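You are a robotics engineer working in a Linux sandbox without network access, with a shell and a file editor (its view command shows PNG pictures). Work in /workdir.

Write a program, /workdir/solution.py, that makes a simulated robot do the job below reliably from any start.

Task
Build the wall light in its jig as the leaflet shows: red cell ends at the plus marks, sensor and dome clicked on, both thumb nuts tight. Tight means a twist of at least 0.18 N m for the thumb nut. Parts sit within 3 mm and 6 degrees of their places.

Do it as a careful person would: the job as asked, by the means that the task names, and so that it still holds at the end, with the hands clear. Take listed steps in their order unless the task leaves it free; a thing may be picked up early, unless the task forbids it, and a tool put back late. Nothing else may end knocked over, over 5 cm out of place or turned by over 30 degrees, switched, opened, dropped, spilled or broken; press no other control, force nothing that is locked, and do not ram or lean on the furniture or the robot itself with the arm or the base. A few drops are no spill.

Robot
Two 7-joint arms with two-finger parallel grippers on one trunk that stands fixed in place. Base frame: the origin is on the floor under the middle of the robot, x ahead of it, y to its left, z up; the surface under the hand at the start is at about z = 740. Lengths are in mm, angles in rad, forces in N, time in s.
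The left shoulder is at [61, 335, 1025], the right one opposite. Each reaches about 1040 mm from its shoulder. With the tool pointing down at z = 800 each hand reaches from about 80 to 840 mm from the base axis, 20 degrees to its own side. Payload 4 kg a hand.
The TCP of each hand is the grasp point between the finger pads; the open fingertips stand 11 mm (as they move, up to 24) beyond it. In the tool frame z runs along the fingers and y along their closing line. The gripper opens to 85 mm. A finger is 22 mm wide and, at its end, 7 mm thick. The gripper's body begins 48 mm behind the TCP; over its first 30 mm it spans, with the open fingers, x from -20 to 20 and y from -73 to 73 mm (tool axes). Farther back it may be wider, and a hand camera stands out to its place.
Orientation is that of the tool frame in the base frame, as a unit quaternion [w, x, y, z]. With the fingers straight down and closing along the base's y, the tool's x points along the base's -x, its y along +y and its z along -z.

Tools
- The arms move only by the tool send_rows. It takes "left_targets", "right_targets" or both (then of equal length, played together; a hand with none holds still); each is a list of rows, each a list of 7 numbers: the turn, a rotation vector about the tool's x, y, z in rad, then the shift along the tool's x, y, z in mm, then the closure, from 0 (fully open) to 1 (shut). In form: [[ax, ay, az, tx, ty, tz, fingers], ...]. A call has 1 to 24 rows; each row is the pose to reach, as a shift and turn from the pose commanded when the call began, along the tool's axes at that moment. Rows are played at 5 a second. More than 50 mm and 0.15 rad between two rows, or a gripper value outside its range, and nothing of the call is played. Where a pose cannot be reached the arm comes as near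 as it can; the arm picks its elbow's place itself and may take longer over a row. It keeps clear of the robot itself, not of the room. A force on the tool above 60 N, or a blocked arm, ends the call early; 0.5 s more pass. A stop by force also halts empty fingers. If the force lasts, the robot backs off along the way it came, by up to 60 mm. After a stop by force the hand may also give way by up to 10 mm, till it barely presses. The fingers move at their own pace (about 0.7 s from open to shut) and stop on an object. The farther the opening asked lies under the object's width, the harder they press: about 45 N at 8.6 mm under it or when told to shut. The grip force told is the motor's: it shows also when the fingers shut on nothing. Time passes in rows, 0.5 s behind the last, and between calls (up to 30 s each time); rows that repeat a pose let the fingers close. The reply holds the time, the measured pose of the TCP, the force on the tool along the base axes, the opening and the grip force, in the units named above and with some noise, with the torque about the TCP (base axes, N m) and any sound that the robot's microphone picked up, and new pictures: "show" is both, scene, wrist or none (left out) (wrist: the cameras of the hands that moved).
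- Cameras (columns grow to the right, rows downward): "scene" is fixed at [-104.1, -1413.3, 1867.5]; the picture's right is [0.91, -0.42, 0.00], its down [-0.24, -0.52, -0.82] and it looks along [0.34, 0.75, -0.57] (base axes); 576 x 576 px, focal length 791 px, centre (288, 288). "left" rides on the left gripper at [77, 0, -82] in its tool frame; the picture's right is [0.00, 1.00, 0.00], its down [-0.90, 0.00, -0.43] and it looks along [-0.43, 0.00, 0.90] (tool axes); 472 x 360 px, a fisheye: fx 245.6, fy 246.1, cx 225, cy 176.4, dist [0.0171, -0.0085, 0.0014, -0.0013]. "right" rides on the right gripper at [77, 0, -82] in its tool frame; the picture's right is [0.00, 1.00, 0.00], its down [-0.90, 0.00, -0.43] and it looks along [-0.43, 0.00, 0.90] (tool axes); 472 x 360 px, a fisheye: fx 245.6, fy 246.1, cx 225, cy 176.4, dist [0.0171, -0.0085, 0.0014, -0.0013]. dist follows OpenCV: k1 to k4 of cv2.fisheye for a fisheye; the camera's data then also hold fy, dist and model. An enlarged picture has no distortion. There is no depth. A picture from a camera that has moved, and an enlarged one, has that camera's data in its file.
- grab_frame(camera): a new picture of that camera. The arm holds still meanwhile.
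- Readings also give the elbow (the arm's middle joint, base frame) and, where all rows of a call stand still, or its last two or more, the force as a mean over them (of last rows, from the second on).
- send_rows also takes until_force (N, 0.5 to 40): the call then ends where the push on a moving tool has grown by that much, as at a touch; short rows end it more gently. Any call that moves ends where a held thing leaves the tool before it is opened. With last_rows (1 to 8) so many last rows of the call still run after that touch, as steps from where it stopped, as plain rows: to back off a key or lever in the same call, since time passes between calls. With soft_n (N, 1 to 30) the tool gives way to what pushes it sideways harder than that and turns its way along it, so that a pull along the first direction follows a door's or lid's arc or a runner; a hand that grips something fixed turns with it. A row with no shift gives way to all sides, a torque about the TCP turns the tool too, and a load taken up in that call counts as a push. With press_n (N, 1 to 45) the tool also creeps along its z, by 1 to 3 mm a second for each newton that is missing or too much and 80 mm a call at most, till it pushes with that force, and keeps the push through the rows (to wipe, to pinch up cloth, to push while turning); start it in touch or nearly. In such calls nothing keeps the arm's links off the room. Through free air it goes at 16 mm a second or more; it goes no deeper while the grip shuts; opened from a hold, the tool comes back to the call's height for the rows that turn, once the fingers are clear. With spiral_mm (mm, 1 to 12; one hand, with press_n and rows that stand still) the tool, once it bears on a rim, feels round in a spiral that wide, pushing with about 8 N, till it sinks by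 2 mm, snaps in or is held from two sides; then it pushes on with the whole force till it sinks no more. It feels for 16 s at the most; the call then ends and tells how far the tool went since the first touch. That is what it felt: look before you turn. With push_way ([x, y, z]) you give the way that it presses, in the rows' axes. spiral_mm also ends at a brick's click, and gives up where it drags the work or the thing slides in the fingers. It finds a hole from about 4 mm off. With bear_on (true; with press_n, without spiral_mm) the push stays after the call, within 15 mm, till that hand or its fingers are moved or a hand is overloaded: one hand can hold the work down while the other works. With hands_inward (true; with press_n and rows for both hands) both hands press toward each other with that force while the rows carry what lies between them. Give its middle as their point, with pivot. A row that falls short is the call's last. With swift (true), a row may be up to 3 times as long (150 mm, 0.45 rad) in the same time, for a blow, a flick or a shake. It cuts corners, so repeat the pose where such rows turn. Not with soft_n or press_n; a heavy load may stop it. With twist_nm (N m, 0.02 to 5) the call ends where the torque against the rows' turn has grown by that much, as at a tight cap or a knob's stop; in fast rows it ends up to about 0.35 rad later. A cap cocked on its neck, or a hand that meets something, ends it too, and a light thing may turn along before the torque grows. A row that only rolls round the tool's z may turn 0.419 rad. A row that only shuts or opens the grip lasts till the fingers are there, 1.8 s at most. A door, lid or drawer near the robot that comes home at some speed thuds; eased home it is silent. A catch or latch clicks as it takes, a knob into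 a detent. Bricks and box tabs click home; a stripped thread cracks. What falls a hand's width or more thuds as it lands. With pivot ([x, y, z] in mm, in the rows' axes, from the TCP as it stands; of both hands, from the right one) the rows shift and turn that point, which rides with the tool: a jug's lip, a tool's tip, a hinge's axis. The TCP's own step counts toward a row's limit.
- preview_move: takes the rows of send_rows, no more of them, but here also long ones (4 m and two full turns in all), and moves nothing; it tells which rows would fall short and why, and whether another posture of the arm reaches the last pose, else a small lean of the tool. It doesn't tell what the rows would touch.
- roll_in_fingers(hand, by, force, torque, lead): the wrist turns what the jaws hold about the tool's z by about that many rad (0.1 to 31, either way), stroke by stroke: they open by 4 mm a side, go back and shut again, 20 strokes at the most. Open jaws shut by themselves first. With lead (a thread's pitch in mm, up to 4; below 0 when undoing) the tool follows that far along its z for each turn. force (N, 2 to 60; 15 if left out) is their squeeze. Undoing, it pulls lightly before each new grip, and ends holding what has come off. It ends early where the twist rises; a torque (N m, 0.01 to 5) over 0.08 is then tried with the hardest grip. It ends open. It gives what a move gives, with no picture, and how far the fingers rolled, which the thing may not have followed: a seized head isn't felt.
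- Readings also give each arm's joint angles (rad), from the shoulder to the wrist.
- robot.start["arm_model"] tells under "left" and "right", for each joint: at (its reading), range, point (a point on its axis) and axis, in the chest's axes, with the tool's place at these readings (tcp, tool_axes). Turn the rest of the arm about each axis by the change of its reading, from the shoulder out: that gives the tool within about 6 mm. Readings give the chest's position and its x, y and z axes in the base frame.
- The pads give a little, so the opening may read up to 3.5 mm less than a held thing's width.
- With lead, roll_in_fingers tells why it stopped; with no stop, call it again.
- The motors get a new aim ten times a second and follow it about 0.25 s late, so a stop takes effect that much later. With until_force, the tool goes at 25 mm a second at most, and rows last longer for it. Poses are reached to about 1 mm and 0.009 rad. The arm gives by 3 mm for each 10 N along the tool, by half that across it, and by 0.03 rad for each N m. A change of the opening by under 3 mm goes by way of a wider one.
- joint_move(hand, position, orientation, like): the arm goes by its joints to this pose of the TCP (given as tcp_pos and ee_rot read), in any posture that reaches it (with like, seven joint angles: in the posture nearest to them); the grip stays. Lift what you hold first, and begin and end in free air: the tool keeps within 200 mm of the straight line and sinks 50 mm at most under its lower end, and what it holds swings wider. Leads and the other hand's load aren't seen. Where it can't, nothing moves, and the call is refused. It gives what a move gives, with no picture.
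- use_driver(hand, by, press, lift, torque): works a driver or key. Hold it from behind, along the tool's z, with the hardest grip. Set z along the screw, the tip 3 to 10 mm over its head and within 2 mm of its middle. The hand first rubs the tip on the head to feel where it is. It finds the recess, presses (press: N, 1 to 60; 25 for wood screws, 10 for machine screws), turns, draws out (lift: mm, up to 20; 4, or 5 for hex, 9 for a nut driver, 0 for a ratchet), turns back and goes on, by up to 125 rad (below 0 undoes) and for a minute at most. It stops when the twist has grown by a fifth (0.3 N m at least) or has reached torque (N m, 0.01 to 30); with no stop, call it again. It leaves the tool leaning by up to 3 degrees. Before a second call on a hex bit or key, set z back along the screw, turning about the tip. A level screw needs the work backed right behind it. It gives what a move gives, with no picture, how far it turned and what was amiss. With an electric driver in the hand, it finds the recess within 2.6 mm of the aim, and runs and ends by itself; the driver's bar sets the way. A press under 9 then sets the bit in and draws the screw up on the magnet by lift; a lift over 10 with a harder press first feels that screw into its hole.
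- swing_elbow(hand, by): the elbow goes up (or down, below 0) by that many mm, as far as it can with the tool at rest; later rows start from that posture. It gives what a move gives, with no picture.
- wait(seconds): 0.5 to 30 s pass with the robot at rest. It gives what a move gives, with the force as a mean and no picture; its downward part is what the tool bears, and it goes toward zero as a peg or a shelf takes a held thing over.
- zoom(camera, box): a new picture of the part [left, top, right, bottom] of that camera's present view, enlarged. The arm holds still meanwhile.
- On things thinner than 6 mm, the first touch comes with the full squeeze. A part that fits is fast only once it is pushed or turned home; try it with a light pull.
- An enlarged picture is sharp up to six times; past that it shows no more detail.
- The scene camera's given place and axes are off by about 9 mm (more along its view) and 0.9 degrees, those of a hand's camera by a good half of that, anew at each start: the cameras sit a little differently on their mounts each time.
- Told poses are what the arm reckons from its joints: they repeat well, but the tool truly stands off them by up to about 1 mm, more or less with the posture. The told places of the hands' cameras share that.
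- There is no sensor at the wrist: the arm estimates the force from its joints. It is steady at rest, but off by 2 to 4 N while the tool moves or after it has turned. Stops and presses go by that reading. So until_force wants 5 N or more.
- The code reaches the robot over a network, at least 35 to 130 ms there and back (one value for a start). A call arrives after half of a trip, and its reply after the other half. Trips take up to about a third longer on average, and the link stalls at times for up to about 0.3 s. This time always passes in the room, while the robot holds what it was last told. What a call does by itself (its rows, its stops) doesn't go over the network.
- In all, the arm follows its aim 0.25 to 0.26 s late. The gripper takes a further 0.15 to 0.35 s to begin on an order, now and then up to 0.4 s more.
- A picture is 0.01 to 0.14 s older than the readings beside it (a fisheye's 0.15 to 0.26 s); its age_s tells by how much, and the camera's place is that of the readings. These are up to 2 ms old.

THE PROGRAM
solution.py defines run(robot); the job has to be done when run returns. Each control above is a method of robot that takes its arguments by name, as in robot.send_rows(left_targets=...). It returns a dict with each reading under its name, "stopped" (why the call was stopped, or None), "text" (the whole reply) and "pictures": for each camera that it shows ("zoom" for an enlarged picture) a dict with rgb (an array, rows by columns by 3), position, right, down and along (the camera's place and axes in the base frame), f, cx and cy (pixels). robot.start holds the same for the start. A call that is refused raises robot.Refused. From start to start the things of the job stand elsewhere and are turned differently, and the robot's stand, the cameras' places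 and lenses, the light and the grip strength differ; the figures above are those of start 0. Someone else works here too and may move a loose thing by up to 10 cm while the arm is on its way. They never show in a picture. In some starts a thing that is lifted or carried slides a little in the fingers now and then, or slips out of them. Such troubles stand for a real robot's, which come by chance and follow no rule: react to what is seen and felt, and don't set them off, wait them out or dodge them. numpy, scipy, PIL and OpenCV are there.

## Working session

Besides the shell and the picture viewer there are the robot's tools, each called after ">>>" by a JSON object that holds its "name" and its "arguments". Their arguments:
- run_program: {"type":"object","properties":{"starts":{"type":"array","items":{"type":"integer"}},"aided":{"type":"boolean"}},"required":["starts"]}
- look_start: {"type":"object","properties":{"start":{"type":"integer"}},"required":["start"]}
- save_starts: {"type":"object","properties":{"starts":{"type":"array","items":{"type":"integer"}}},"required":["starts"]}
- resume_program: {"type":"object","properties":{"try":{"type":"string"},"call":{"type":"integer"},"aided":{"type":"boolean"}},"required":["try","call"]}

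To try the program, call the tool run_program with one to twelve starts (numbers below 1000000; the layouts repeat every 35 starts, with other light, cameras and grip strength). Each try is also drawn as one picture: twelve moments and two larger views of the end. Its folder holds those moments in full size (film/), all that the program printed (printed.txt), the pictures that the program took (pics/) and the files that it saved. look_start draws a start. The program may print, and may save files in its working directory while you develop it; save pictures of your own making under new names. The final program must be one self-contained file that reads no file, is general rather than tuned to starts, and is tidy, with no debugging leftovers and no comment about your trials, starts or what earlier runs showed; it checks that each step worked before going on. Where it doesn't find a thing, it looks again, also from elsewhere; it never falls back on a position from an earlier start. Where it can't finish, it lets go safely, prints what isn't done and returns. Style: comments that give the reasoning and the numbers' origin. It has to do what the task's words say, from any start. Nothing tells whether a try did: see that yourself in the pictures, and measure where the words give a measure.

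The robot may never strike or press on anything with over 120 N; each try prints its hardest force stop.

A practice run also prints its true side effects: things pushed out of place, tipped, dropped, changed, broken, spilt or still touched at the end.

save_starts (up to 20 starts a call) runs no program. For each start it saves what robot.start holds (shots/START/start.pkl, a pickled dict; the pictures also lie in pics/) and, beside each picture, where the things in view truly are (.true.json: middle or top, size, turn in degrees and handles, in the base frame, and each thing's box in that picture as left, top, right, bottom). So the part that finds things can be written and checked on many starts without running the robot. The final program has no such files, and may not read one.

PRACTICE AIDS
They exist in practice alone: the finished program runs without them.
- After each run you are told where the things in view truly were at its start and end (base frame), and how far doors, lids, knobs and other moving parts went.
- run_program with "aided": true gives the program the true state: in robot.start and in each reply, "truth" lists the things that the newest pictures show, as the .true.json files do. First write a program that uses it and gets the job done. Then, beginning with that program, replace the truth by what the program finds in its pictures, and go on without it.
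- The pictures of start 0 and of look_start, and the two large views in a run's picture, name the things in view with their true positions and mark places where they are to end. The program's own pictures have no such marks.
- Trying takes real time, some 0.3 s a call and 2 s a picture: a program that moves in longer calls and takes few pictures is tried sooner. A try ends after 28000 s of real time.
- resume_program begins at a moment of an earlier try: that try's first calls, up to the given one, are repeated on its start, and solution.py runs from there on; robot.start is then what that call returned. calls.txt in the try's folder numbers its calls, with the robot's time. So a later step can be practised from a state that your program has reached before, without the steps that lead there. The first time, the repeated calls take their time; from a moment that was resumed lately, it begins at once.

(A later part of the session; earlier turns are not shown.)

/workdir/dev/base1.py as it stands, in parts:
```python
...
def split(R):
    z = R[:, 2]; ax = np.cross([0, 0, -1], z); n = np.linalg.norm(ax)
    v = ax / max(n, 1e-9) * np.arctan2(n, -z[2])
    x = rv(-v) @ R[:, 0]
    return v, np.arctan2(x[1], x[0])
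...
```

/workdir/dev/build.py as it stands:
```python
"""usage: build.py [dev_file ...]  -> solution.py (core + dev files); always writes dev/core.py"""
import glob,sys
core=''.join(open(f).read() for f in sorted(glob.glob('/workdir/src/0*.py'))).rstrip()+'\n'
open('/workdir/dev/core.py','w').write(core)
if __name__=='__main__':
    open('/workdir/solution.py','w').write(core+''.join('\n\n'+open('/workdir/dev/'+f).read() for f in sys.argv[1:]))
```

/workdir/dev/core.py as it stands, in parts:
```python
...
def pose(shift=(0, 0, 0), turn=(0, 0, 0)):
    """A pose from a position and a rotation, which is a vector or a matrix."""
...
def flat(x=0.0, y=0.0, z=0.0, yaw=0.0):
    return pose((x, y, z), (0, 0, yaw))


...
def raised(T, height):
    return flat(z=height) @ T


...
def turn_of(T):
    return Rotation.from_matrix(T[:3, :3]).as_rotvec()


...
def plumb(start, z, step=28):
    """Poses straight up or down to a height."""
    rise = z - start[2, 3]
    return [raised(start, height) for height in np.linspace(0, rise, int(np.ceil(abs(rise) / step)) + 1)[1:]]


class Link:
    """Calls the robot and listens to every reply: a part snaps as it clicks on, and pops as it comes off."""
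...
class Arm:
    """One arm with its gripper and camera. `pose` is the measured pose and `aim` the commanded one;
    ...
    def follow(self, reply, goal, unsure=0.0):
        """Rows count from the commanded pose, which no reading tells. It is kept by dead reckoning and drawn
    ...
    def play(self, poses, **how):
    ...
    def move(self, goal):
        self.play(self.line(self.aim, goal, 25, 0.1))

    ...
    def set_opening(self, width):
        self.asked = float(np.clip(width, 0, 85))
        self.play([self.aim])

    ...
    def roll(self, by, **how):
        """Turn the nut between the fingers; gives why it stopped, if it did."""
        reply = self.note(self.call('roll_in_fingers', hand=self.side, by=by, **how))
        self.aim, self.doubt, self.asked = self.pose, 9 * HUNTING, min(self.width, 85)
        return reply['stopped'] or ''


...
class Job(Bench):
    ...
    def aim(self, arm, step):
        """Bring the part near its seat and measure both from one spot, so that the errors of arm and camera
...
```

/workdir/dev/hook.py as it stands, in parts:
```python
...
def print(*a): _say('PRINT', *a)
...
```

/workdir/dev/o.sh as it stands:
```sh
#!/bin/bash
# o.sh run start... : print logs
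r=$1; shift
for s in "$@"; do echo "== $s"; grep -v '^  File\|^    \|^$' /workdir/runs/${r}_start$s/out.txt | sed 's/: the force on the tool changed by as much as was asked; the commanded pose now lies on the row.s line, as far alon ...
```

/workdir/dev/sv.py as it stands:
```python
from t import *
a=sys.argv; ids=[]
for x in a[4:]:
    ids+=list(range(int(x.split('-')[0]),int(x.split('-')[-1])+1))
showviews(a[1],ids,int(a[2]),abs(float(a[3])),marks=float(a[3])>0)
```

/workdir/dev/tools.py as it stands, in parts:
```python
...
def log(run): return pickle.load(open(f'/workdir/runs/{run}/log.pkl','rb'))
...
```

```bash
cd /workdir/dev; ./o.sh 017 18 | sed -n 3,12p | cut -c1-250; ./o.sh 017 13 | awk -F'[][ ]' '$2>=225' | cut -c1-260
```

```text
[5 7] STEP 0 back case
[5 7] PICK back case [863. 333. 771.] tilt=0 left cost=14.6 open=72 lean=[-13. -23.   0.] yaw=-108
[8 24]   fit#0 v10 back case m=1.95 d=[-0.4   1.08  0.92] [ 0 -2  5] z=740.9
[9 28]   lowered err=[0.3 0.2 0.5] [ 0  4 -2] F=[ 0.2  0.1 -0.2]
[10 30] PRINT Trying again: the fingers closed to 45 mm where the back case was.
[18 43] EXAMINE#0 v13 back case [865. 332. 772.] -> [865.1 331.8 770.6] tilt=0 m=1.13 cpu=16
[18 43] STEP 0 back case
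[18 43] PICK back case [865. 332. 771.] tilt=0 left cost=15.0 open=72 lean=[-13. -23.   0.] yaw=72
[20 62]   fit#1 v14 back case m=1.88 d=[-0.02  0.21  1.26] [ 0  1 -5] z=741.3
[21 66]   lowered err=[-0.3 -0.2  0.2] [ 0  1 -3] F=[0.  0.5 0.3]
[226 381]   fit#115 v82 dome m=0.67 d=[-0.58 -0.04 -0.11] [0 0 0] z=739.4
[226 381]   gripped w=26.0 dheld=[-0.42 -0.07 -0.61] [-6 -3 -3] F=[-0.2  1.  -1.3]
[228 387]   fit#116 v83 dome m=0.83 d=[-0.04  0.02 -0.06] [0 0 0] z=818.7
[228 387]   fit#117 v83 dome m=0.83 d=[ 0.02  0.05 -0.12] [  8 -19   0] z=818.6
[228 387]   hold d=[-0.04  0.02 -0.06] [0 0 0]
[228 387]   fit#118 v83 hood m=1.36 d=[-0.1  -0.08 -0.19] [ 0 -1 -1] z=757.9
[230 390]    > send_rows {'until_force': 9} heard: snap
[230 390]   lowered err=[ 0.8 -0.7 -0.9] [-3 -7  0] F=[-1.9 -2.   6.5]
[230 390] INSERT dome ok=True calls=2
[233 393]   fit#119 v84 hood m=1.45 d=[ 0.16 -0.03  0.04] [0 0 1] z=758.0
[233 393]   fit#120 v84 dome m=0.77 d=[0.85 0.94 0.26] [5 0 0] z=794.3
[233 393] SEAT dome shows=True sits=True off=[-0.12  0.02 -0.7 ] [-2  1  0]
[233 393] STEP 17 thumb nut
[233 393] PICK thumb nut [704. 572. 747.] tilt=0 left cost=0.5 open=43 lean=[-0. -0.  0.] yaw=-75
[236 401]   fit#121 v85 thumb nut m=0.93 d=[-0.33  0.71 -0.13] [0 0 0] z=739.8
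[237 404]   lowered err=[ 0.1  0.1 -0.3] [3 0 2] F=[0.9 1.3 0.3]
[239 406]   fit#122 v86 thumb nut m=0.89 d=[-0.26 -0.05 -0.08] [0 0 0] z=739.7
[239 406]   gripped w=25.2 dheld=[-0.16 -0.06  0.17] [-1 -3 -2] F=[0.6 1.5 0.3]
[241 410]   fit#123 v87 thumb nut m=0.98 d=[ 0.04  0.05 -0.05] [ 0 -1  0] z=828.3
[241 410]   fit#124 v87 thumb nut m=0.99 d=[-0.01  0.02 -0.15] [-2 -3  0] z=828.2
[241 410]   hold d=[ 0.04  0.05 -0.05] [ 0 -1  0]
[241 410]   fit#125 v87 hood m=1.71 d=[ 0.21 -0.03 -0.24] [0 0 2] z=757.7
[243 414]    > send_rows {'until_force': 7} stopped in row 10 (left hand) TOUCH
[243 414]   lowered err=[ 0.2 -0.1  5.2] [-1  0  0] F=[-0.6  0.1  1.7]
[243 414] INSERT thumb nut ok=True calls=2
[244 476]    > roll_in_fingers {'hand': 'left', 'by': 31, 'torque': 0.3, 'lead': 0.9} fingers rolled: 14.835 / strokes: 6
[244 476]   rolled d=[ 0.   0.6 -1. ] F=[ 1.7 -0.7 -4.7] T=[-0.06, 1.02, 0.28]
[245 548]    > roll_in_fingers {'hand': 'left', 'by': 31, 'torque': 0.3, 'lead': 0.9} fingers rolled: 15.708 / strokes: 6
[245 548]   rolled d=[-0.5 -1.3 -1.1] F=[ 2.  -1.4 -4.4] T=[0.01, 0.91, 0.18]
[246 601]    > roll_in_fingers {'hand': 'left', 'by': 31, 'torque': 0.3, 'lead': 0.9} fingers rolled: 7.418 / strokes: 5 / stopped: the twist at the wrist rose to the torque asked for
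[246 601]   rolled d=[ 0.7  2.  -0.8] F=[-0.1 -0.9 -0.9] T=[0.01, 0.03, 0.03]
[249 603]   fit#126 v88 hood m=1.67 d=[-1.17  0.   -0.46] [ 0  0 -1] z=757.3
[249 603]   fit#127 v88 thumb nut m=1.06 d=[ 0.35  0.19 -0.23] [0 3 0] z=794.4
[249 603] SEAT thumb nut shows=True sits=True off=[-0.19 -0.28  0.17] [0 3 0]
[249 603] STEP 18 thumb nut
[249 603] PICK thumb nut [ 624. -317.  747.] tilt=0 right cost=0.5 open=43 lean=[-0. -0.  0.] yaw=75
[252 610]   fit#128 v89 thumb nut m=1.05 d=[ 0.14 -0.5   0.07] [0 0 0] z=740.0
[253 613]   lowered err=[ 0.8  0.9 -0.1] [-2  3  1] F=[ 0.4 -1.1  0. ]
[255 614]   fit#129 v90 thumb nut m=1.10 d=[ 0.11 -0.09  0.2 ] [0 1 0] z=740.2
[255 614]   gripped w=24.8 dheld=[-0.91 -0.11  0.32] [-2 -2 -1] F=[ 0.2 -0.8 -0.8]
[257 618]   fit#130 v91 thumb nut m=1.13 d=[ 0.01 -0.    0.04] [0 0 0] z=826.9
[257 618]   fit#131 v91 thumb nut m=1.13 d=[ 0.08 -0.01  0.12] [-1  1  0] z=827.0
[257 618]   hold d=[ 0.01 -0.    0.04] [0 0 0]
[257 618]   fit#132 v91 hood m=1.65 d=[-0.15  0.04  0.53] [0 0 0] z=757.8
[259 622]    > send_rows {'until_force': 7} stopped in row 10 (right hand) TOUCH
[259 622]   lowered err=[-0.2 -0.3  5.2] [-2  1  0] F=[0.7 0.4 0.3]
[259 622] INSERT thumb nut ok=True calls=2
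[260 686]    > roll_in_fingers {'hand': 'right', 'by': 31, 'torque': 0.3, 'lead': 0.9} fingers rolled: 16.581 / strokes: 6
[260 686]   rolled d=[-1.5 -1.4 -2.3] F=[ 2.4 -0.4  1.5] T=[0.2, 0.53, 0.11]
[261 746]    > roll_in_fingers {'hand': 'right', 'by': 31, 'torque': 0.3, 'lead': 0.9} fingers rolled: 12.566 / strokes: 5
[261 746]   rolled d=[ 1.1  1.8 -1.7] F=[ 1.8 -1.   1.2] T=[0.32, 0.33, 0.17]
[262 800]    > roll_in_fingers {'hand': 'right', 'by': 31, 'torque': 0.3, 'lead': 0.9} fingers rolled: 8.762 / strokes: 5 / stopped: the twist at the wrist rose to the torque asked for
[262 800]   rolled d=[-0.6 -0.7 -1.6] F=[-0.3  1.8 -0.8] T=[-0.07, -0.08, 0.14]
[265 802]   fit#133 v92 hood m=1.44 d=[0.66 1.18 0.21] [ 0  0 -4] z=758.0
[265 802]   fit#134 v92 thumb nut m=0.93 d=[0.13 1.76 0.29] [-6 -6  0] z=795.1
[265 802] SEAT thumb nut shows=True sits=True off=[-0.05  0.56  0.11] [-6 -5  0]
[265 802] PRINT The wall light is built.
[267 808]   elbow [  63.8 -610.9 1338. ] -> [  23.1 -406.  1437.2]
[267 808] END real 1840 cpu 29
```

```bash
cd /workdir/dev; python - <<'E'
from t import *
L=log('017_start1')
for i in (79,80,81,164,165,166,167):
    n,k,r=L['calls'][i-1]
    print(i,n,r.get('left_width'),r.get('left_grip_force'),r.get('left_tcp_pos'),r.get('left_contact_force'),r.get('heard'),(k.get('left_targets') or [[0]])[-1][-1])
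for i in (163,167):
    for t in L['calls'][i-1][2].get('truth',[]):
        if 'cup' in t['name'] and t['centre'][2]>770: print(i,t['centre'],t.get('tilt'))
print(L['calls'][166][2]['truth'][0])
E
python sv.py 017_start1 4 1 33 34 35 63 64 68 69 70
```

```text
79 send_rows 31.5 36.4 [527.6, 140.3, 792.6] [-3.3, 0.3, 4.7] None 0.6352941176470588
80 send_rows 36.0 0.0 [527.6, 140.3, 792.6] [-1.0, 0.4, 1.2] None 0.5705882352941176
81 send_rows 36.0 0.2 [529.3, 140.1, 836.7] [0.7, 1.0, 0.4] None 0.5705882352941176
164 send_rows 26.8 32.8 [534.3, 174.6, 799.5] [0.9, 1.2, 6.0] None 0.7905882352941176
165 send_rows 31.5 0.0 [534.2, 174.6, 799.5] [2.0, 0.1, 1.5] None 0.6258823529411764
166 send_rows 31.5 0.1 [534.3, 174.5, 844.1] [-0.4, -1.0, -0.5] None 0.6258823529411764
167 zoom None None None None None 0
163 [534.0, 107.0, 781.0] 0
163 [535.0, 44.0, 781.0] 0
163 [535.0, 76.0, 781.0] 0
163 [534.0, 175.0, 805.0] 0
167 [535.0, 107.0, 781.0] 0
167 [534.0, 45.0, 781.0] 0
167 [534.0, 76.0, 781.0] 0
167 [535.0, 166.0, 784.0] 14
{'name': 'back case', 'centre': [534.0, 140.0, 777.0], 'size': [280.0, 54.0, 62.0], 'yaw': -90.0, 'tilt': 0, 'foot_top_z': [746.0, 807.0]}
```

View /workdir/tmp/m.png

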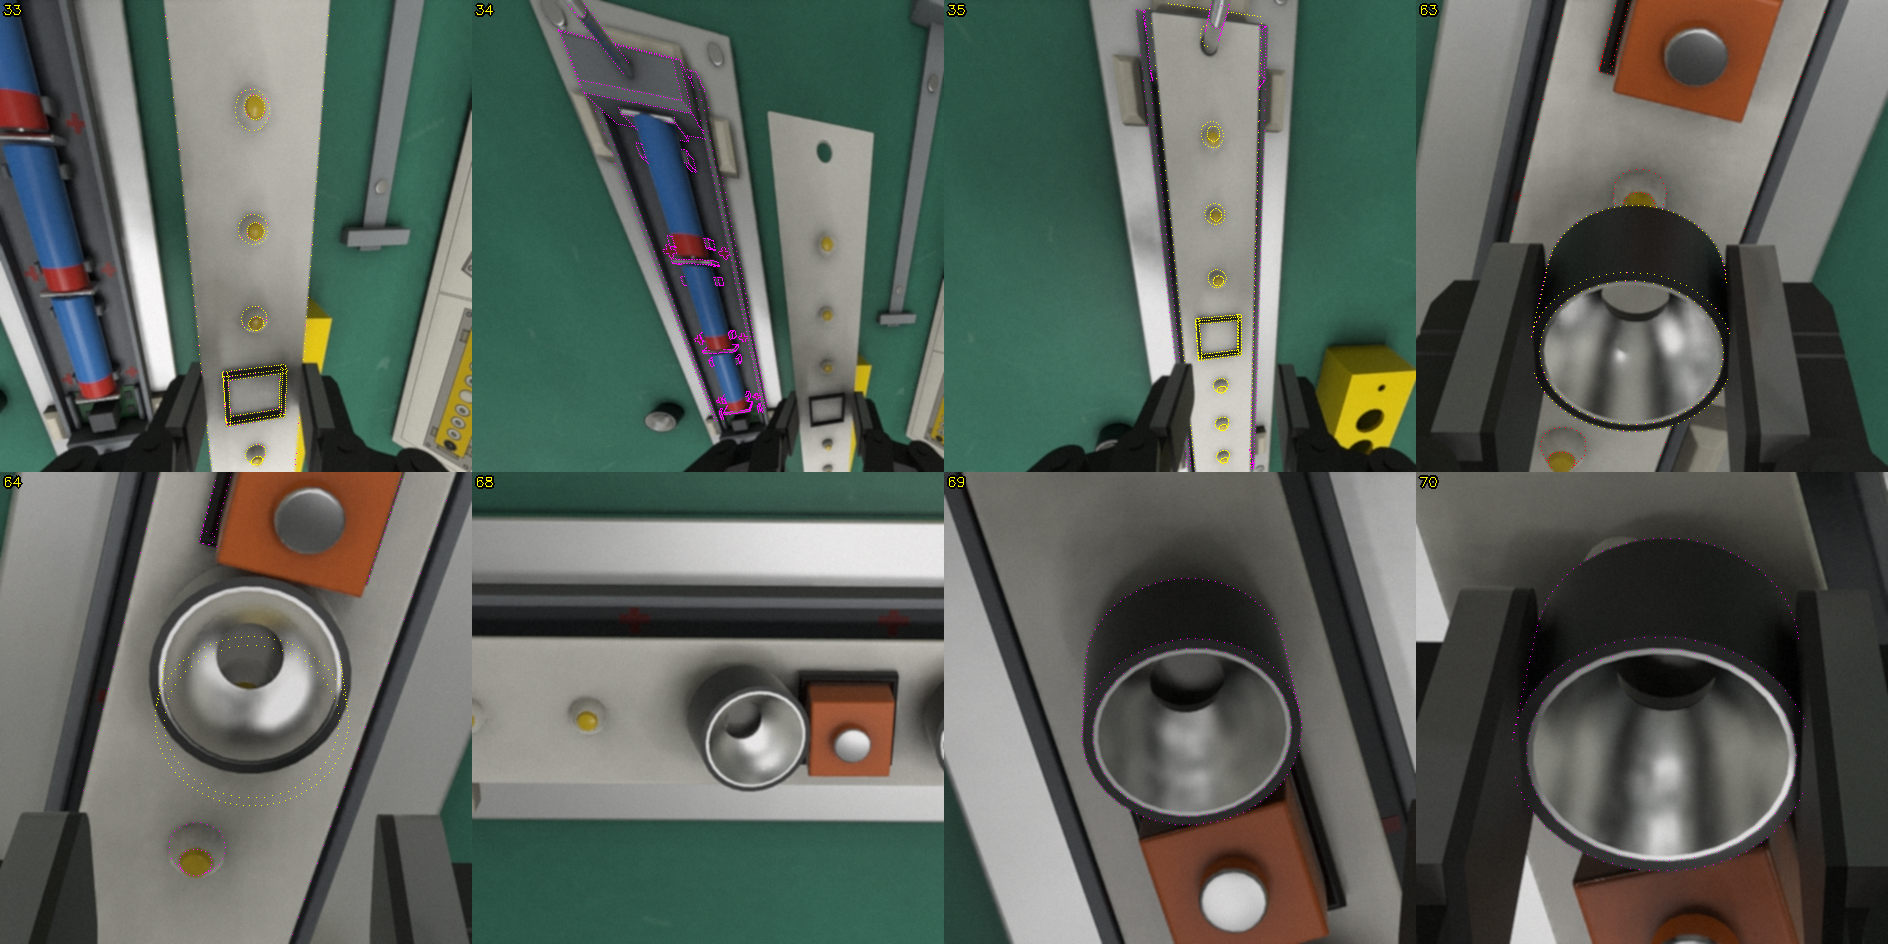

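```bash
cd /workdir/dev; ./o.sh 017 1 | awk -F'[][ ]' '$2>=228 && $2<=327' | grep -v TOUCH | cut -c1-170; python - <<'E'
from t import *
L=log('017_start1')
for i in (250,255,256,257,258,259,260,261,262):
    n,k,r=L['calls'][i-1]
    print(i,n,r.get('left_width'),r.get('left_grip_force'),r.get('left_tcp_pos'),r.get('left_contact_force'),r.get('heard'),(k.get('left_targets') or [[0]])[-1][-1])
for i in range(236,322):
    for t in L['calls'][i-1][2].get('truth',[]):
        if ('lens' in t['name'] or 'hood' in t['name']) and i in (238,239,240,251,252,253,254,279,280,298,299,321): print(i,t['name'],t['centre'],t.get('tilt'),t['yaw'])
print({t['name']:(t['centre'],t.get('size'),t.get('tilt')) for t in L['start']['truth']})
E
python sv.py 017_start1 4 1 93 94 101 102 103 104 107 108
```

```text
[228 388]   lowered err=[-0.3  0.1 -0.6] [-1  1  4] F=[ 0.8 -0.7 -0.3]
[230 390]   fit#115 v86 lens m=1.24 d=[-0.2  -0.04  0.1 ] [ 0 -1  0] z=738.7
[230 390]   gripped w=32.8 dheld=[-0.31 -0.05  0.61] [-2 -3 -4] F=[ 1.1 -1.  -0.3]
[233 393]   fit#116 v87 lens m=1.25 d=[-0.06  0.08 -0.07] [ 0 -1  2] z=807.5
[233 393]   fit#117 v87 lens m=1.11 d=[ 0.01  0.03 -0.22] [-9 -6  1] z=807.4
[233 393]   hold d=[-0.06  0.08 -0.07] [ 0 -1  2]
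[233 393]   fit#118 v88 lamp strip m=1.51 d=[-0.92  0.07 -0.27] [ 0  0 -4] z=770.2
[235 398]   lowered err=[ 0.1  0.6 -0.2] [2 0 5] F=[ 0.  -0.8  2.8]
[235 398] INSERT lens ok=True calls=2
[238 400]   fit#119 v89 lamp strip m=1.96 d=[0.82 0.17 0.21] [0 0 5] z=770.4
[238 400]   fit#120 v89 lens m=1.08 d=[0.84 0.78 1.01] [ -1 -10  -1] z=780.5
[238 400] SEAT lens shows=True sits=True off=[0.7  0.76 0.56] [ -1 -12   0]
[238 400] STEP 14 lens
[238 400] PICK lens [ 861. -144.  745.] tilt=0 right cost=12.2 open=51 lean=[ -0. -29.   0.] yaw=-24
[240 404]   fit#121 v90 lens m=1.48 d=[ 2.32  0.17 -0.78] [ 0  0 -2] z=738.6
[241 408]   lowered err=[-0.2  0.1  0.7] [-1  0  3] F=[0.7 0.9 0.1]
[243 410]   fit#122 v91 lens m=1.35 d=[-0.21  0.26  0.2 ] [0 1 1] z=738.8
[243 410]   gripped w=32.8 dheld=[ 0.13  0.26 -0.3 ] [ 1  1 -2] F=[0.8 0.9 0.3]
[247 418]   fit#123 v92 lens m=1.40 d=[-0.   -0.09  0.11] [1 0 1] z=807.6
[247 418]   fit#124 v92 lens m=1.41 d=[-0.02  0.01  0.38] [16 -8  1] z=807.8
[247 418]   hold d=[-0.   -0.09  0.11] [1 0 1]
[247 418]   fit#125 v93 lamp strip m=2.03 d=[ 0.42 -0.62 -0.02] [0 0 1] z=770.3
[249 422]   lowered err=[ 0.6  0.2 -0.1] [1 2 2] F=[0.4 0.  2.9]
[249 422] INSERT lens ok=True calls=2
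[252 425]   fit#126 v94 lamp strip m=1.89 d=[-0.03  0.63 -0.03] [ 0  0 -2] z=770.3
[252 425]   fit#127 v94 lens m=1.00 d=[ 0.07  0.47 -0.56] [ 0 -6 -2] z=779.3
[252 425] SEAT lens shows=True sits=True off=[ 0.32 -0.59 -0.61] [ 1 -6  3]
[252 425] STEP 15 hood
[252 425] PICK hood [634. -40. 760.] tilt=0 left cost=0.6 open=72 lean=[-0. -0.  0.] yaw=-95
[255 434]   fit#128 v95 hood m=1.53 d=[-0.41  2.08 -0.12] [0 0 5] z=739.6
[256 437]   lowered err=[-0.5 -0.1 -0.6] [ 1 -1  2] F=[-0.9  0.6  1.1]
[258 439]   fit#129 v96 hood m=1.45 d=[-0.16  0.01  0.06] [ 0 -2  1] z=739.7
[258 439]   gripped w=54.0 dheld=[-0.3  -0.03  0.3 ] [-1 -3 -1] F=[-0.5  0.7  0.4]
[259 442]    > send_rows {} stopped in row 7 (left hand): the held thing left the tool; the commanded pose is now the measured one
[259 442] PRINT Trying again: the left arm did not arrive: stopped in row 7 (left hand): the held thing left the tool; the commanded pose is now the measured one.
[259 442] PUTDOWN [410.   0. 740.]
[268 458] EXAMINE#2 v99 hood [619. -30. 748.] -> [629.5 -13.9 760.4] tilt=0 m=1.38 cpu=12
[268 458] STEP 15 hood
[270 472]   fit#130 v100 lamp strip m=2.14 d=[-0.95 -1.07  0.25] [0 0 2] z=770.6
[270 472]   fit#131 v100 lens m=1.13 d=[ 0.24 -1.74  1.31] [ 3 -8  1] z=781.8
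[270 472] SEAT lens shows=True sits=True off=[1.48 0.1  1.67] [  2 -19   0]
[272 475]   fit#132 v101 lamp strip m=2.01 d=[-1.18 -0.33  0.58] [0 0 0] z=771.1
[272 475]   fit#133 v101 lens m=1.00 d=[-0.47 -1.53  2.13] [2 0 1] z=781.4
[272 475] SEAT lens shows=True sits=True off=[ 1.96 -0.85  0.68] [ 3 -6  2]
[272 475] STEP 15 hood
[272 475] PICK hood [630. -14. 760.] tilt=0 left cost=0.5 open=72 lean=[-0. -0.  0.] yaw=85
[274 478]   fit#134 v102 hood m=1.58 d=[-1.02 -1.18 -0.11] [0 0 2] z=739.9
[275 481]   lowered err=[-0.2 -0.4 -0.5] [-7  2 -6] F=[ 0.1 -0.1  2.2]
[277 483]   fit#135 v103 hood m=1.58 d=[ 0.3   0.02 -0.17] [ 0 -1 -3] z=739.7
[277 483]   gripped w=54.0 dheld=[ 0.84 -0.01 -0.14] [-1 -8 -5] F=[-0.1  0.7  0.9]
[280 486]   fit#136 v104 hood m=1.55 d=[ 0.06 -0.   -0.09] [ 0 -1  0] z=826.5
[280 486]   fit#137 v104 hood m=1.55 d=[ 0.09 -0.16 -0.17] [-5 -2  0] z=826.5
[280 486]   hold d=[ 0.06 -0.   -0.09] [ 0 -1  0]
[280 486]   fit#138 v105 back case m=0.86 d=[-3.23 -2.47  0.74] [0 0 7] z=745.8
[282 491]   lowered err=[ 0.3 -0.2 15. ] [-1  0 -2] F=[-0.9 -0.4  0.5]
[284 493]   lowered err=[ 0.8  0.1 14.8] [-3 -2  1] F=[-1.4  0.2  1. ]
[286 495]   lowered err=[ 0.2  0.  14.9] [-3 -2  1] F=[0.7 0.2 1.7]
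[288 497]   lowered err=[ 0.8 -0.2 15.1] [-4  0  1] F=[-0.2  0.7 -1. ]
[290 500]   lowered err=[ 0.2 -0.5 15. ] [-1  0 -2] F=[ 0.1 -0.4  1.5]
[292 502]   lowered err=[ 0.7 -0.1 15.1] [-1  0 -2] F=[ 0.9 -0.8  2.9]
[294 504]   lowered err=[ 0.5 -0.2 15. ] [-1  0 -2] F=[-0.6 -0.3  1.6]
[296 506]   lowered err=[-0.3 -0.9 14.8] [ 0  1 -2] F=[-1.5 -0.9  2.1]
[296 506] INSERT hood ok=False calls=16
[299 508]   fit#139 v106 hood m=1.56 d=[ 0.05 -0.03  0.02] [ 0 -2  2] z=828.1
[299 508]   fit#140 v106 hood m=1.57 d=[ 0.08 -0.21 -0.02] [-5 -3  2] z=828.0
[299 508]   hold d=[ 0.05 -0.03  0.02] [ 0 -2  2]
[299 508]   fit#141 v107 back case m=1.47 d=[-3.07 -1.25  0.7 ] [0 0 6] z=746.5
[301 514]   lowered err=[ 0.3 -0.3 14.2] [ 0 -1 -6] F=[-1.1  0.1  2.4]
[303 516]   lowered err=[ 0.9 -0.1 14.2] [ 0 -1 -6] F=[-0.6 -1.4  1.8]
[305 518]   lowered err=[ 0.2  0.  14.2] [ 2  1 -6] F=[-0.9 -0.4  0.5]
[307 520]   lowered err=[ 0.6 -0.4 14.4] [ 0 -1  3] F=[-0.7 -0.2  0.5]
[309 522]   lowered err=[ 0.  -0.2 14.2] [2 1 3] F=[-1.5 -1.   0.6]
[311 524]   lowered err=[ 0.5 -0.6 14.3] [2 1 3] F=[-0.6 -0.3  1.7]
[313 526]   lowered err=[ 0.5 -0.9 14.3] [2 1 3] F=[ 0.8 -0.9  1.3]
[315 528]   lowered err=[ 0.3 -1.  14.2] [2 1 3] F=[-0.5 -0.8 -1.3]
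[315 528] INSERT hood ok=False calls=16
[315 528] PRINT Trying again: the hood does not go into its seat.
[315 528] PUTDOWN [410.   0. 740.]
[317 534]   lowered err=[-0.1  0.6 -0.3] [2 1 2] F=[-0.8 -0.7  0.1]
[319 536] STEP 15 hood
[321 539]   fit#142 v108 lamp strip m=2.08 d=[ 0.81  0.25 -0.21] [0 0 0] z=770.9
[321 539]   fit#143 v108 lens m=1.18 d=[ 0.03 -0.06  0.8 ] [ 1 -3  0] z=782.6
[321 539] SEAT lens shows=True sits=False off=[1.86 0.11 2.1 ] [  2 -23   0]
[321 539] PRINT A lens has left its seat.
[327 545] EXAMINE#3 v111 lens [534.  78. 788.] -> [532.4  76.2 792.8] tilt=164 m=1.01 cpu=10
250 send_rows 85.2 0.1 [300.5, 410.4, 980.1] [1.5, -0.5, -1.8] None 0
255 zoom None None None None None 0
256 send_rows 72.5 0.1 [636.0, -39.7, 775.3] [-0.9, 0.6, 1.1] None 0.15294117647058825
257 send_rows 54.0 37.9 [636.0, -39.7, 775.7] [-0.5, 0.7, 0.4] None 0.47058823529411764
258 zoom None None None None None 0
259 send_rows 48.5 0.1 [631.2, 52.2, 799.5] [-0.1, 0.8, 0.2] None 0.47058823529411764
260 send_rows 45.2 0.0 [409.3, -2.6, 797.0] [1.8, 1.3, 0.0] None 0.47058823529411764
261 send_rows 50.5 0.0 [409.3, -2.6, 797.1] [2.3, 0.5, 0.3] None 0.40941176470588236
262 send_rows 50.5 0.1 [410.0, -2.3, 842.6] [0.4, -0.2, -1.3] None 0.40941176470588236
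238 light hood [637.0, -39.0, 761.0] 0 -95.0
238 triple lens [862.0, -145.0, 745.0] 0 156.0
238 triple lens [533.0, 77.0, 786.0] 0 -90.0
239 light hood [637.0, -39.0, 761.0] 0 -95.0
239 triple lens [862.0, -145.0, 745.0] 0 156.0
239 triple lens [533.0, 77.0, 786.0] 0 -90.0
240 light hood [637.0, -39.0, 761.0] 0 -95.0
240 triple lens [862.0, -145.0, 745.0] 0 156.0
240 triple lens [533.0, 77.0, 786.0] 0 -90.0
251 light hood [637.0, -39.0, 761.0] 0 -95.0
251 triple lens [533.0, 207.0, 786.0] 0 -90.0
251 triple lens [533.0, 77.0, 786.0] 0 -90.0
252 light hood [637.0, -39.0, 761.0] 0 -95.0
252 triple lens [533.0, 207.0, 786.0] 0 -90.0
252 triple lens [533.0, 77.0, 786.0] 0 -90.0
253 light hood [637.0, -39.0, 761.0] 0 -95.0
253 triple lens [533.0, 207.0, 786.0] 0 -90.0
253 triple lens [533.0, 77.0, 786.0] 0 -90.0
254 light hood [637.0, -39.0, 761.0] 0 -95.0
254 triple lens [533.0, 207.0, 786.0] 0 -90.0
254 triple lens [533.0, 77.0, 786.0] 0 -90.0
279 light hood [619.0, 93.0, 847.0] 0 -90.0
279 triple lens [533.0, 207.0, 786.0] 0 -90.0
279 triple lens [533.0, 77.0, 786.0] 0 -90.0
280 light hood [619.0, 93.0, 847.0] 0 -90.0
280 triple lens [533.0, 207.0, 786.0] 0 -90.0
280 triple lens [533.0, 77.0, 786.0] 0 -90.0
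298 light hood [616.0, 96.0, 849.0] 0 -90.0
298 triple lens [534.0, 207.0, 786.0] 0 -90.0
298 triple lens [533.0, 77.0, 786.0] 0 -90.0
299 light hood [616.0, 96.0, 849.0] 0 -90.0
299 triple lens [534.0, 207.0, 786.0] 0 -90.0
299 triple lens [533.0, 77.0, 786.0] 0 -90.0
321 light hood [410.0, 1.0, 761.0] 0 -90.0
321 triple lens [534.0, 207.0, 786.0] 0 -90.0
321 triple lens [533.0, 77.0, 786.0] 0 -90.0
{'back case': ([629.0, 338.0, 771.0], [280.0, 54.0, 62.0], 0), 'light hood': ([637.0, -39.0, 761.0], [280.0, 54.0, 41.0], 0), 'lamp strip': ([715.0, 240.0, 755.0], [269.0, 40.0, 6.0], 0), 'lithium cell': ([345.0, 336.0, 749.0], [65.0, 18.0, 18.0], 0), 'driver board': ([439.0, 260.0, 749.0], [26.0, 36.0, 18.0], 0), 'reflector cup': ([325.0, -84.0, 748.0], [27.0, 27.0, 16.0], 0), 'triple lens': ([486.0, -108.0, 745.0], [92.0, 33.0, 11.0], 0), 'sensor block': ([771.0, 440.0, 749.0], [20.0, 20.0, 18.0], 0)}
```

View /workdir/tmp/m.png

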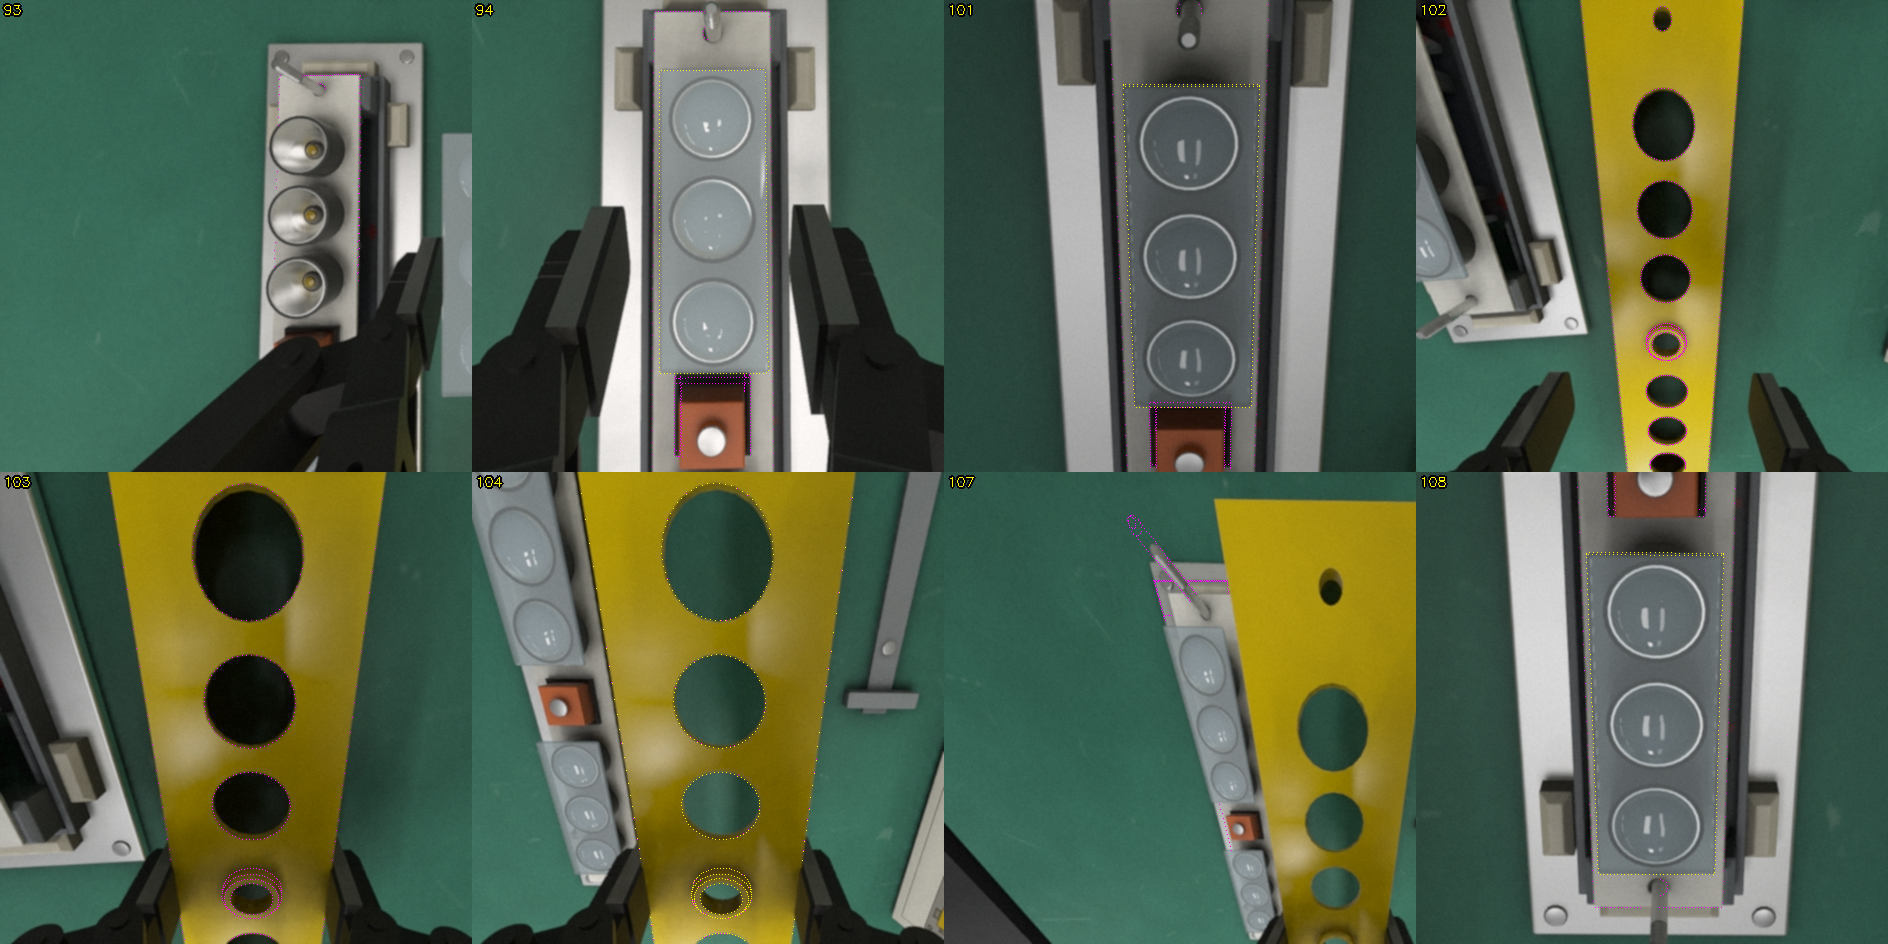

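```bash
cd /workdir; sed -n 241,246p runs/017_start13/calls.txt | cut -c1-150; cat > solution.py <<'E'
import numpy as np
def run(robot):
    out=open('out.txt','w'); S='left'
    def st(tag,r):
        g=robot.grab_frame(camera=S)
        ex=[l for l in r['text'].split('\n') if l and not l.startswith(('time','left_','right_','chest','left joints','right joints'))]
        print(tag,'t',r['time'],r[S+'_tcp_pos'],'F',r[S+'_contact_force'],'T',r[S+'_torque'],'w',r[S+'_width'],'q7',r[S+'_joint angles'][6],ex,[(t['centre'],t['yaw'],t['tilt']) for t in g['truth'] if ('nut' in t['name'] and t['centre'][2]>780) or 'hood' in t['name']],file=out,flush=True)
    st('start',robot.start)
    st('plain',robot.roll_in_fingers(hand=S,by=6.3))
    st('lead',robot.roll_in_fingers(hand=S,by=6.3,lead=0.8))
    st('lead31',robot.roll_in_fingers(hand=S,by=31,lead=0.8))
    st('again',robot.roll_in_fingers(hand=S,by=12,lead=0.8))
    for t in (0.12,0.2,0.3,0.3,0.4,0.5,0.6,0.8,1.0,1.4):
        st(f'torque {t}',robot.roll_in_fingers(hand=S,by=2,torque=t,lead=0.8))
E
```

```text
241 410.4 s zoom
242 411.3 s send_rows
243 413.8 s send_rows
244 476.2 s roll_in_fingers
245 548.4 s roll_in_fingers
246 600.6 s roll_in_fingers
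```

>>> {"name": "resume_program", "arguments": {"try": "017_start13", "call": 243, "aided": true}}

```text
start 13: the program ran to its end; ended at 780 s after 29 calls; force stops 0; side effects: none; picture: runs/018_start13/film.png
truly, at the start (base frame, mm): back case middle [675.0, 263.0, 771.0], turned -91.0 degrees; light hood middle [685.0, -37.0, 761.0], turned -92.0 degrees; lamp strip middle [765.0, 190.0, 755.0], turned -90.0 degrees; lithium cell middle [504.0, 500.0, 749.0], turned -97.0 degrees; lithium cell middle [454.0, 269.0, 749.0], turned 28.0 degrees; lithium cell middle [558.0, 316.0, 753.0], turned 0.0 degrees; driver board middle [797.0, 426.0, 749.0], turned -75.0 degrees; reflector cup middle [625.0, -239.0, 748.0], turned 106.0 degrees; reflector cup middle [719.0, -214.0, 748.0], turned -95.0 degrees; reflector cup middle [557.0, -111.0, 748.0], turned 163.0 degrees; reflector cup middle [478.0, -41.0, 748.0], turned 65.0 degrees; reflector cup middle [516.0, -292.0, 748.0], turned -1.0 degrees; reflector cup middle [478.0, -210.0, 748.0], turned 62.0 degrees; triple lens middle [773.0, -21.0, 745.0], turned 109.0 degrees; triple lens middle [796.0, -226.0, 745.0], turned 40.0 degrees; sensor block middle [621.0, 566.0, 749.0], turned -66.0 degrees
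truly, at the end (base frame, mm): back case middle [583.0, 90.0, 777.0], turned -90.0 degrees; light hood middle [584.0, 90.0, 779.0], turned -90.0 degrees; triple lens middle [584.0, 25.0, 786.0], turned 89.0 degrees; triple lens middle [584.0, 155.0, 786.0], turned 90.0 degrees; sensor dome middle [584.0, 90.0, 805.0], turned -80.0 degrees; thumb nut middle [584.0, 217.0, 803.0], turned 0.0 degrees; thumb nut middle [625.0, -317.0, 747.0], turned 92.0 degrees; wall light leaflet middle [934.0, 83.0, 873.0], turned -91.0 degrees; lower shell middle [563.0, -591.0, 751.0], turned -90.0 degrees; plug block middle [643.0, -520.0, 750.0], turned -90.0 degrees
```

```bash
cd /workdir; cat runs/018*/out.txt
```

```text
start t 413.8 [582.8, 217.5, 827.6] F [-0.6, 0.1, 1.7] T [-0.08, 0.04, 0.2] w 25.2 q7 0.935 ["stopped in row 10 (left hand): the force on the tool changed by as much as was asked; the commanded pose now lies on the row's line, as far along as the tool got"] [([584.0, 91.0, 779.0], -90.0, 0)]
plain t 446.1 [583.4, 217.1, 827.0] F [0.1, -1.2, 0.2] T [0.16, 0.12, 0.04] w 38.0 q7 0.927 ['fingers rolled: 6.301', 'strokes: 4'] [([584.0, 91.0, 779.0], -90.0, 0)]
lead t 479.0 [582.8, 218.3, 826.4] F [-0.5, -1.0, 0.1] T [0.06, 0.12, 0.0] w 38.0 q7 0.927 ['fingers rolled: 6.301', 'strokes: 4'] [([584.0, 91.0, 779.0], -90.0, 0)]
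lead31 t 541.5 [582.2, 217.8, 825.9] F [2.7, -2.3, -4.7] T [0.11, 1.11, 0.36] w 38.0 q7 2.845 ['fingers rolled: 14.835', 'strokes: 6'] [([583.0, 91.0, 779.0], -90.0, 0)]
again t 614.6 [582.8, 217.3, 825.3] F [-0.3, -0.4, -0.9] T [0.13, -0.03, 0.03] w 38.0 q7 -0.173 ['fingers rolled: 11.03', 'strokes: 7', 'stopped: it turns too hard, or the strokes slip, at about 0.51 N m'] [([584.0, 91.0, 779.0], -90.0, 0)]
torque 0.12 t 626.0 [582.5, 217.1, 825.5] F [0.0, -0.5, -1.1] T [0.1, 0.12, 0.06] w 38.0 q7 -0.148 ['fingers rolled: 0.017', 'strokes: 2', 'stopped: the twist at the wrist rose to the torque asked for'] [([584.0, 91.0, 779.0], -90.0, 0)]
torque 0.2 t 637.9 [581.9, 217.0, 825.4] F [1.3, -1.4, 1.6] T [0.23, 0.37, 0.03] w 38.0 q7 -0.134 ['fingers rolled: 0.017', 'strokes: 2', 'stopped: the twist at the wrist rose to the torque asked for'] [([584.0, 90.0, 779.0], -90.0, 0)]
torque 0.3 t 649.5 [582.1, 217.3, 825.4] F [0.2, -1.0, -1.3] T [0.22, 0.13, 0.16] w 38.0 q7 -0.051 ['fingers rolled: 0.035', 'strokes: 2', 'stopped: the twist at the wrist rose to the torque asked for'] [([584.0, 90.0, 779.0], -90.0, 0)]
torque 0.3 t 660.9 [582.1, 217.3, 825.5] F [0.9, 0.3, 0.8] T [0.07, 0.19, -0.01] w 38.0 q7 -0.031 ['fingers rolled: 0.017', 'strokes: 2', 'stopped: the twist at the wrist rose to the torque asked for'] [([584.0, 90.0, 779.0], -90.0, 0)]
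torque 0.4 t 670.4 [583.1, 216.7, 825.6] F [0.2, -0.5, -0.5] T [-0.06, 0.46, 0.21] w 38.0 q7 1.609 ['fingers rolled: 2.007', 'strokes: 2'] [([584.0, 90.0, 779.0], -90.0, 0)]
torque 0.5 t 687.9 [583.1, 217.1, 825.9] F [1.2, -0.2, -3.5] T [-0.26, 0.7, 0.35] w 37.6 q7 2.414 ['fingers rolled: 2.007', 'strokes: 2'] [([584.0, 90.0, 779.0], -90.0, 0)]
torque 0.6 t 711.8 [583.2, 216.6, 826.3] F [1.5, -0.8, -3.8] T [-0.01, 0.72, 0.21] w 38.4 q7 2.304 ['fingers rolled: 2.007', 'strokes: 3'] [([584.0, 90.0, 779.0], -90.0, 0)]
torque 0.8 t 734.5 [582.3, 216.4, 826.8] F [2.1, -0.1, -3.1] T [-0.19, 0.87, 0.13] w 38.0 q7 2.197 ['fingers rolled: 2.007', 'strokes: 3'] [([584.0, 90.0, 779.0], -90.0, 0)]
torque 1.0 t 757.3 [583.3, 217.0, 827.3] F [1.4, 1.6, -3.7] T [-0.46, 0.67, 0.15] w 38.0 q7 2.098 ['fingers rolled: 2.007', 'strokes: 3'] [([584.0, 90.0, 779.0], -90.0, 0)]
torque 1.4 t 780.4 [583.4, 217.1, 828.4] F [2.9, 0.0, -2.4] T [0.05, 0.81, 0.15] w 38.4 q7 1.986 ['fingers rolled: 2.007', 'strokes: 3'] [([584.0, 90.0, 779.0], -90.0, 0)]
```

```bash
cd /workdir/dev; cat > exp.py <<'E'
def run(robot):
    out=open('out.txt','w'); S='left'
    call=Link(robot); arm=Arm(call,robot.start,S); arm.asked=16
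    base=arm.pose.copy()
    def st(tag,r): print(tag,'t',r['time'],(arm.pose[:3,3]-base[:3,3]).round(1),'yaw',round(float(turn_of(inv(base)@arm.pose)[2]),3),'F',r[S+'_contact_force'],'Tz',r[S+'_torque'][2],'w',r[S+'_width'],r[S+'_grip_force'],r['stopped'],r.get('heard'),file=out,flush=True)
    def look():
        h=arm.aim.copy(); arm.set_opening(38); arm.play(plumb(h,h[2,3]+50,20)); g=robot.grab_frame(camera=S)
        print('  TRUTH',[(t['centre'],t['yaw']) for t in g['truth'] if 'nut' in t['name'] and t['centre'][2]>780],file=out,flush=True)
        arm.play(plumb(arm.aim,h[2,3],20)+[h])
    z=0; a=0
    def turn(to,dz=0,step=0.4):
        nonlocal a,z
        n=int(abs(to-a)/step)+1
        rows=[[0,0,(to-a)*u,0,0,0,1-arm.asked/85] for u in list(np.arange(1,n+1)/n)+[1]]
        r=call('send_rows',left_targets=rows); arm.follow(r,arm.aim@flat(yaw=to-a)); a=to; return r
    for k in range(8):
        arm.set_opening(33); arm.move(raised(base,-0.6*k)@flat(yaw=a)); turn(-3.2); arm.set_opening(20); st('stroke',turn(1.3))
    look()
    arm.set_opening(33); turn(-3.0)
    for k in range(4): st('free',turn(a+0.1))
    arm.set_opening(0)
    for k in range(38): st('held',turn(a+0.1))
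    look()
    for k in range(2): st('free',turn(a+0.05))
    arm.set_opening(0)
    for k in range(12): st('back',turn(a-0.1))
    look()
    for t in (0.12,0.2,0.3,0.35):
        why=arm.roll(3,torque=t,lead=0.8); print(t,why,file=out); look()
E
python build.py exp.py
```

```text
(no output)
```

>>> {"name": "resume_program", "arguments": {"try": "017_start13", "call": 243, "aided": true}}

```text
start 13: the program ran to its end; ended at 646 s after 133 calls; force stops 0; side effects: none; picture: runs/019_start13/film.png
truly, at the start (base frame, mm): back case middle [675.0, 263.0, 771.0], turned -91.0 degrees; light hood middle [685.0, -37.0, 761.0], turned -92.0 degrees; lamp strip middle [765.0, 190.0, 755.0], turned -90.0 degrees; lithium cell middle [504.0, 500.0, 749.0], turned -97.0 degrees; lithium cell middle [454.0, 269.0, 749.0], turned 28.0 degrees; lithium cell middle [558.0, 316.0, 753.0], turned 0.0 degrees; driver board middle [797.0, 426.0, 749.0], turned -75.0 degrees; reflector cup middle [625.0, -239.0, 748.0], turned 106.0 degrees; reflector cup middle [719.0, -214.0, 748.0], turned -95.0 degrees; reflector cup middle [557.0, -111.0, 748.0], turned 163.0 degrees; reflector cup middle [478.0, -41.0, 748.0], turned 65.0 degrees; reflector cup middle [516.0, -292.0, 748.0], turned -1.0 degrees; reflector cup middle [478.0, -210.0, 748.0], turned 62.0 degrees; triple lens middle [773.0, -21.0, 745.0], turned 109.0 degrees; triple lens middle [796.0, -226.0, 745.0], turned 40.0 degrees; sensor block middle [621.0, 566.0, 749.0], turned -66.0 degrees
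truly, at the end (base frame, mm): back case middle [583.0, 90.0, 777.0], turned -90.0 degrees; light hood middle [583.0, 90.0, 779.0], turned -90.0 degrees; triple lens middle [585.0, 24.0, 786.0], turned 90.0 degrees; triple lens middle [584.0, 155.0, 786.0], turned 90.0 degrees; sensor dome middle [583.0, 90.0, 805.0], turned -79.0 degrees; thumb nut middle [583.0, 217.0, 803.0], turned 14.0 degrees; thumb nut middle [625.0, -317.0, 747.0], turned 92.0 degrees; wall light leaflet middle [934.0, 83.0, 873.0], turned -91.0 degrees; lower shell middle [563.0, -591.0, 751.0], turned -90.0 degrees; plug block middle [643.0, -520.0, 750.0], turned -90.0 degrees
```

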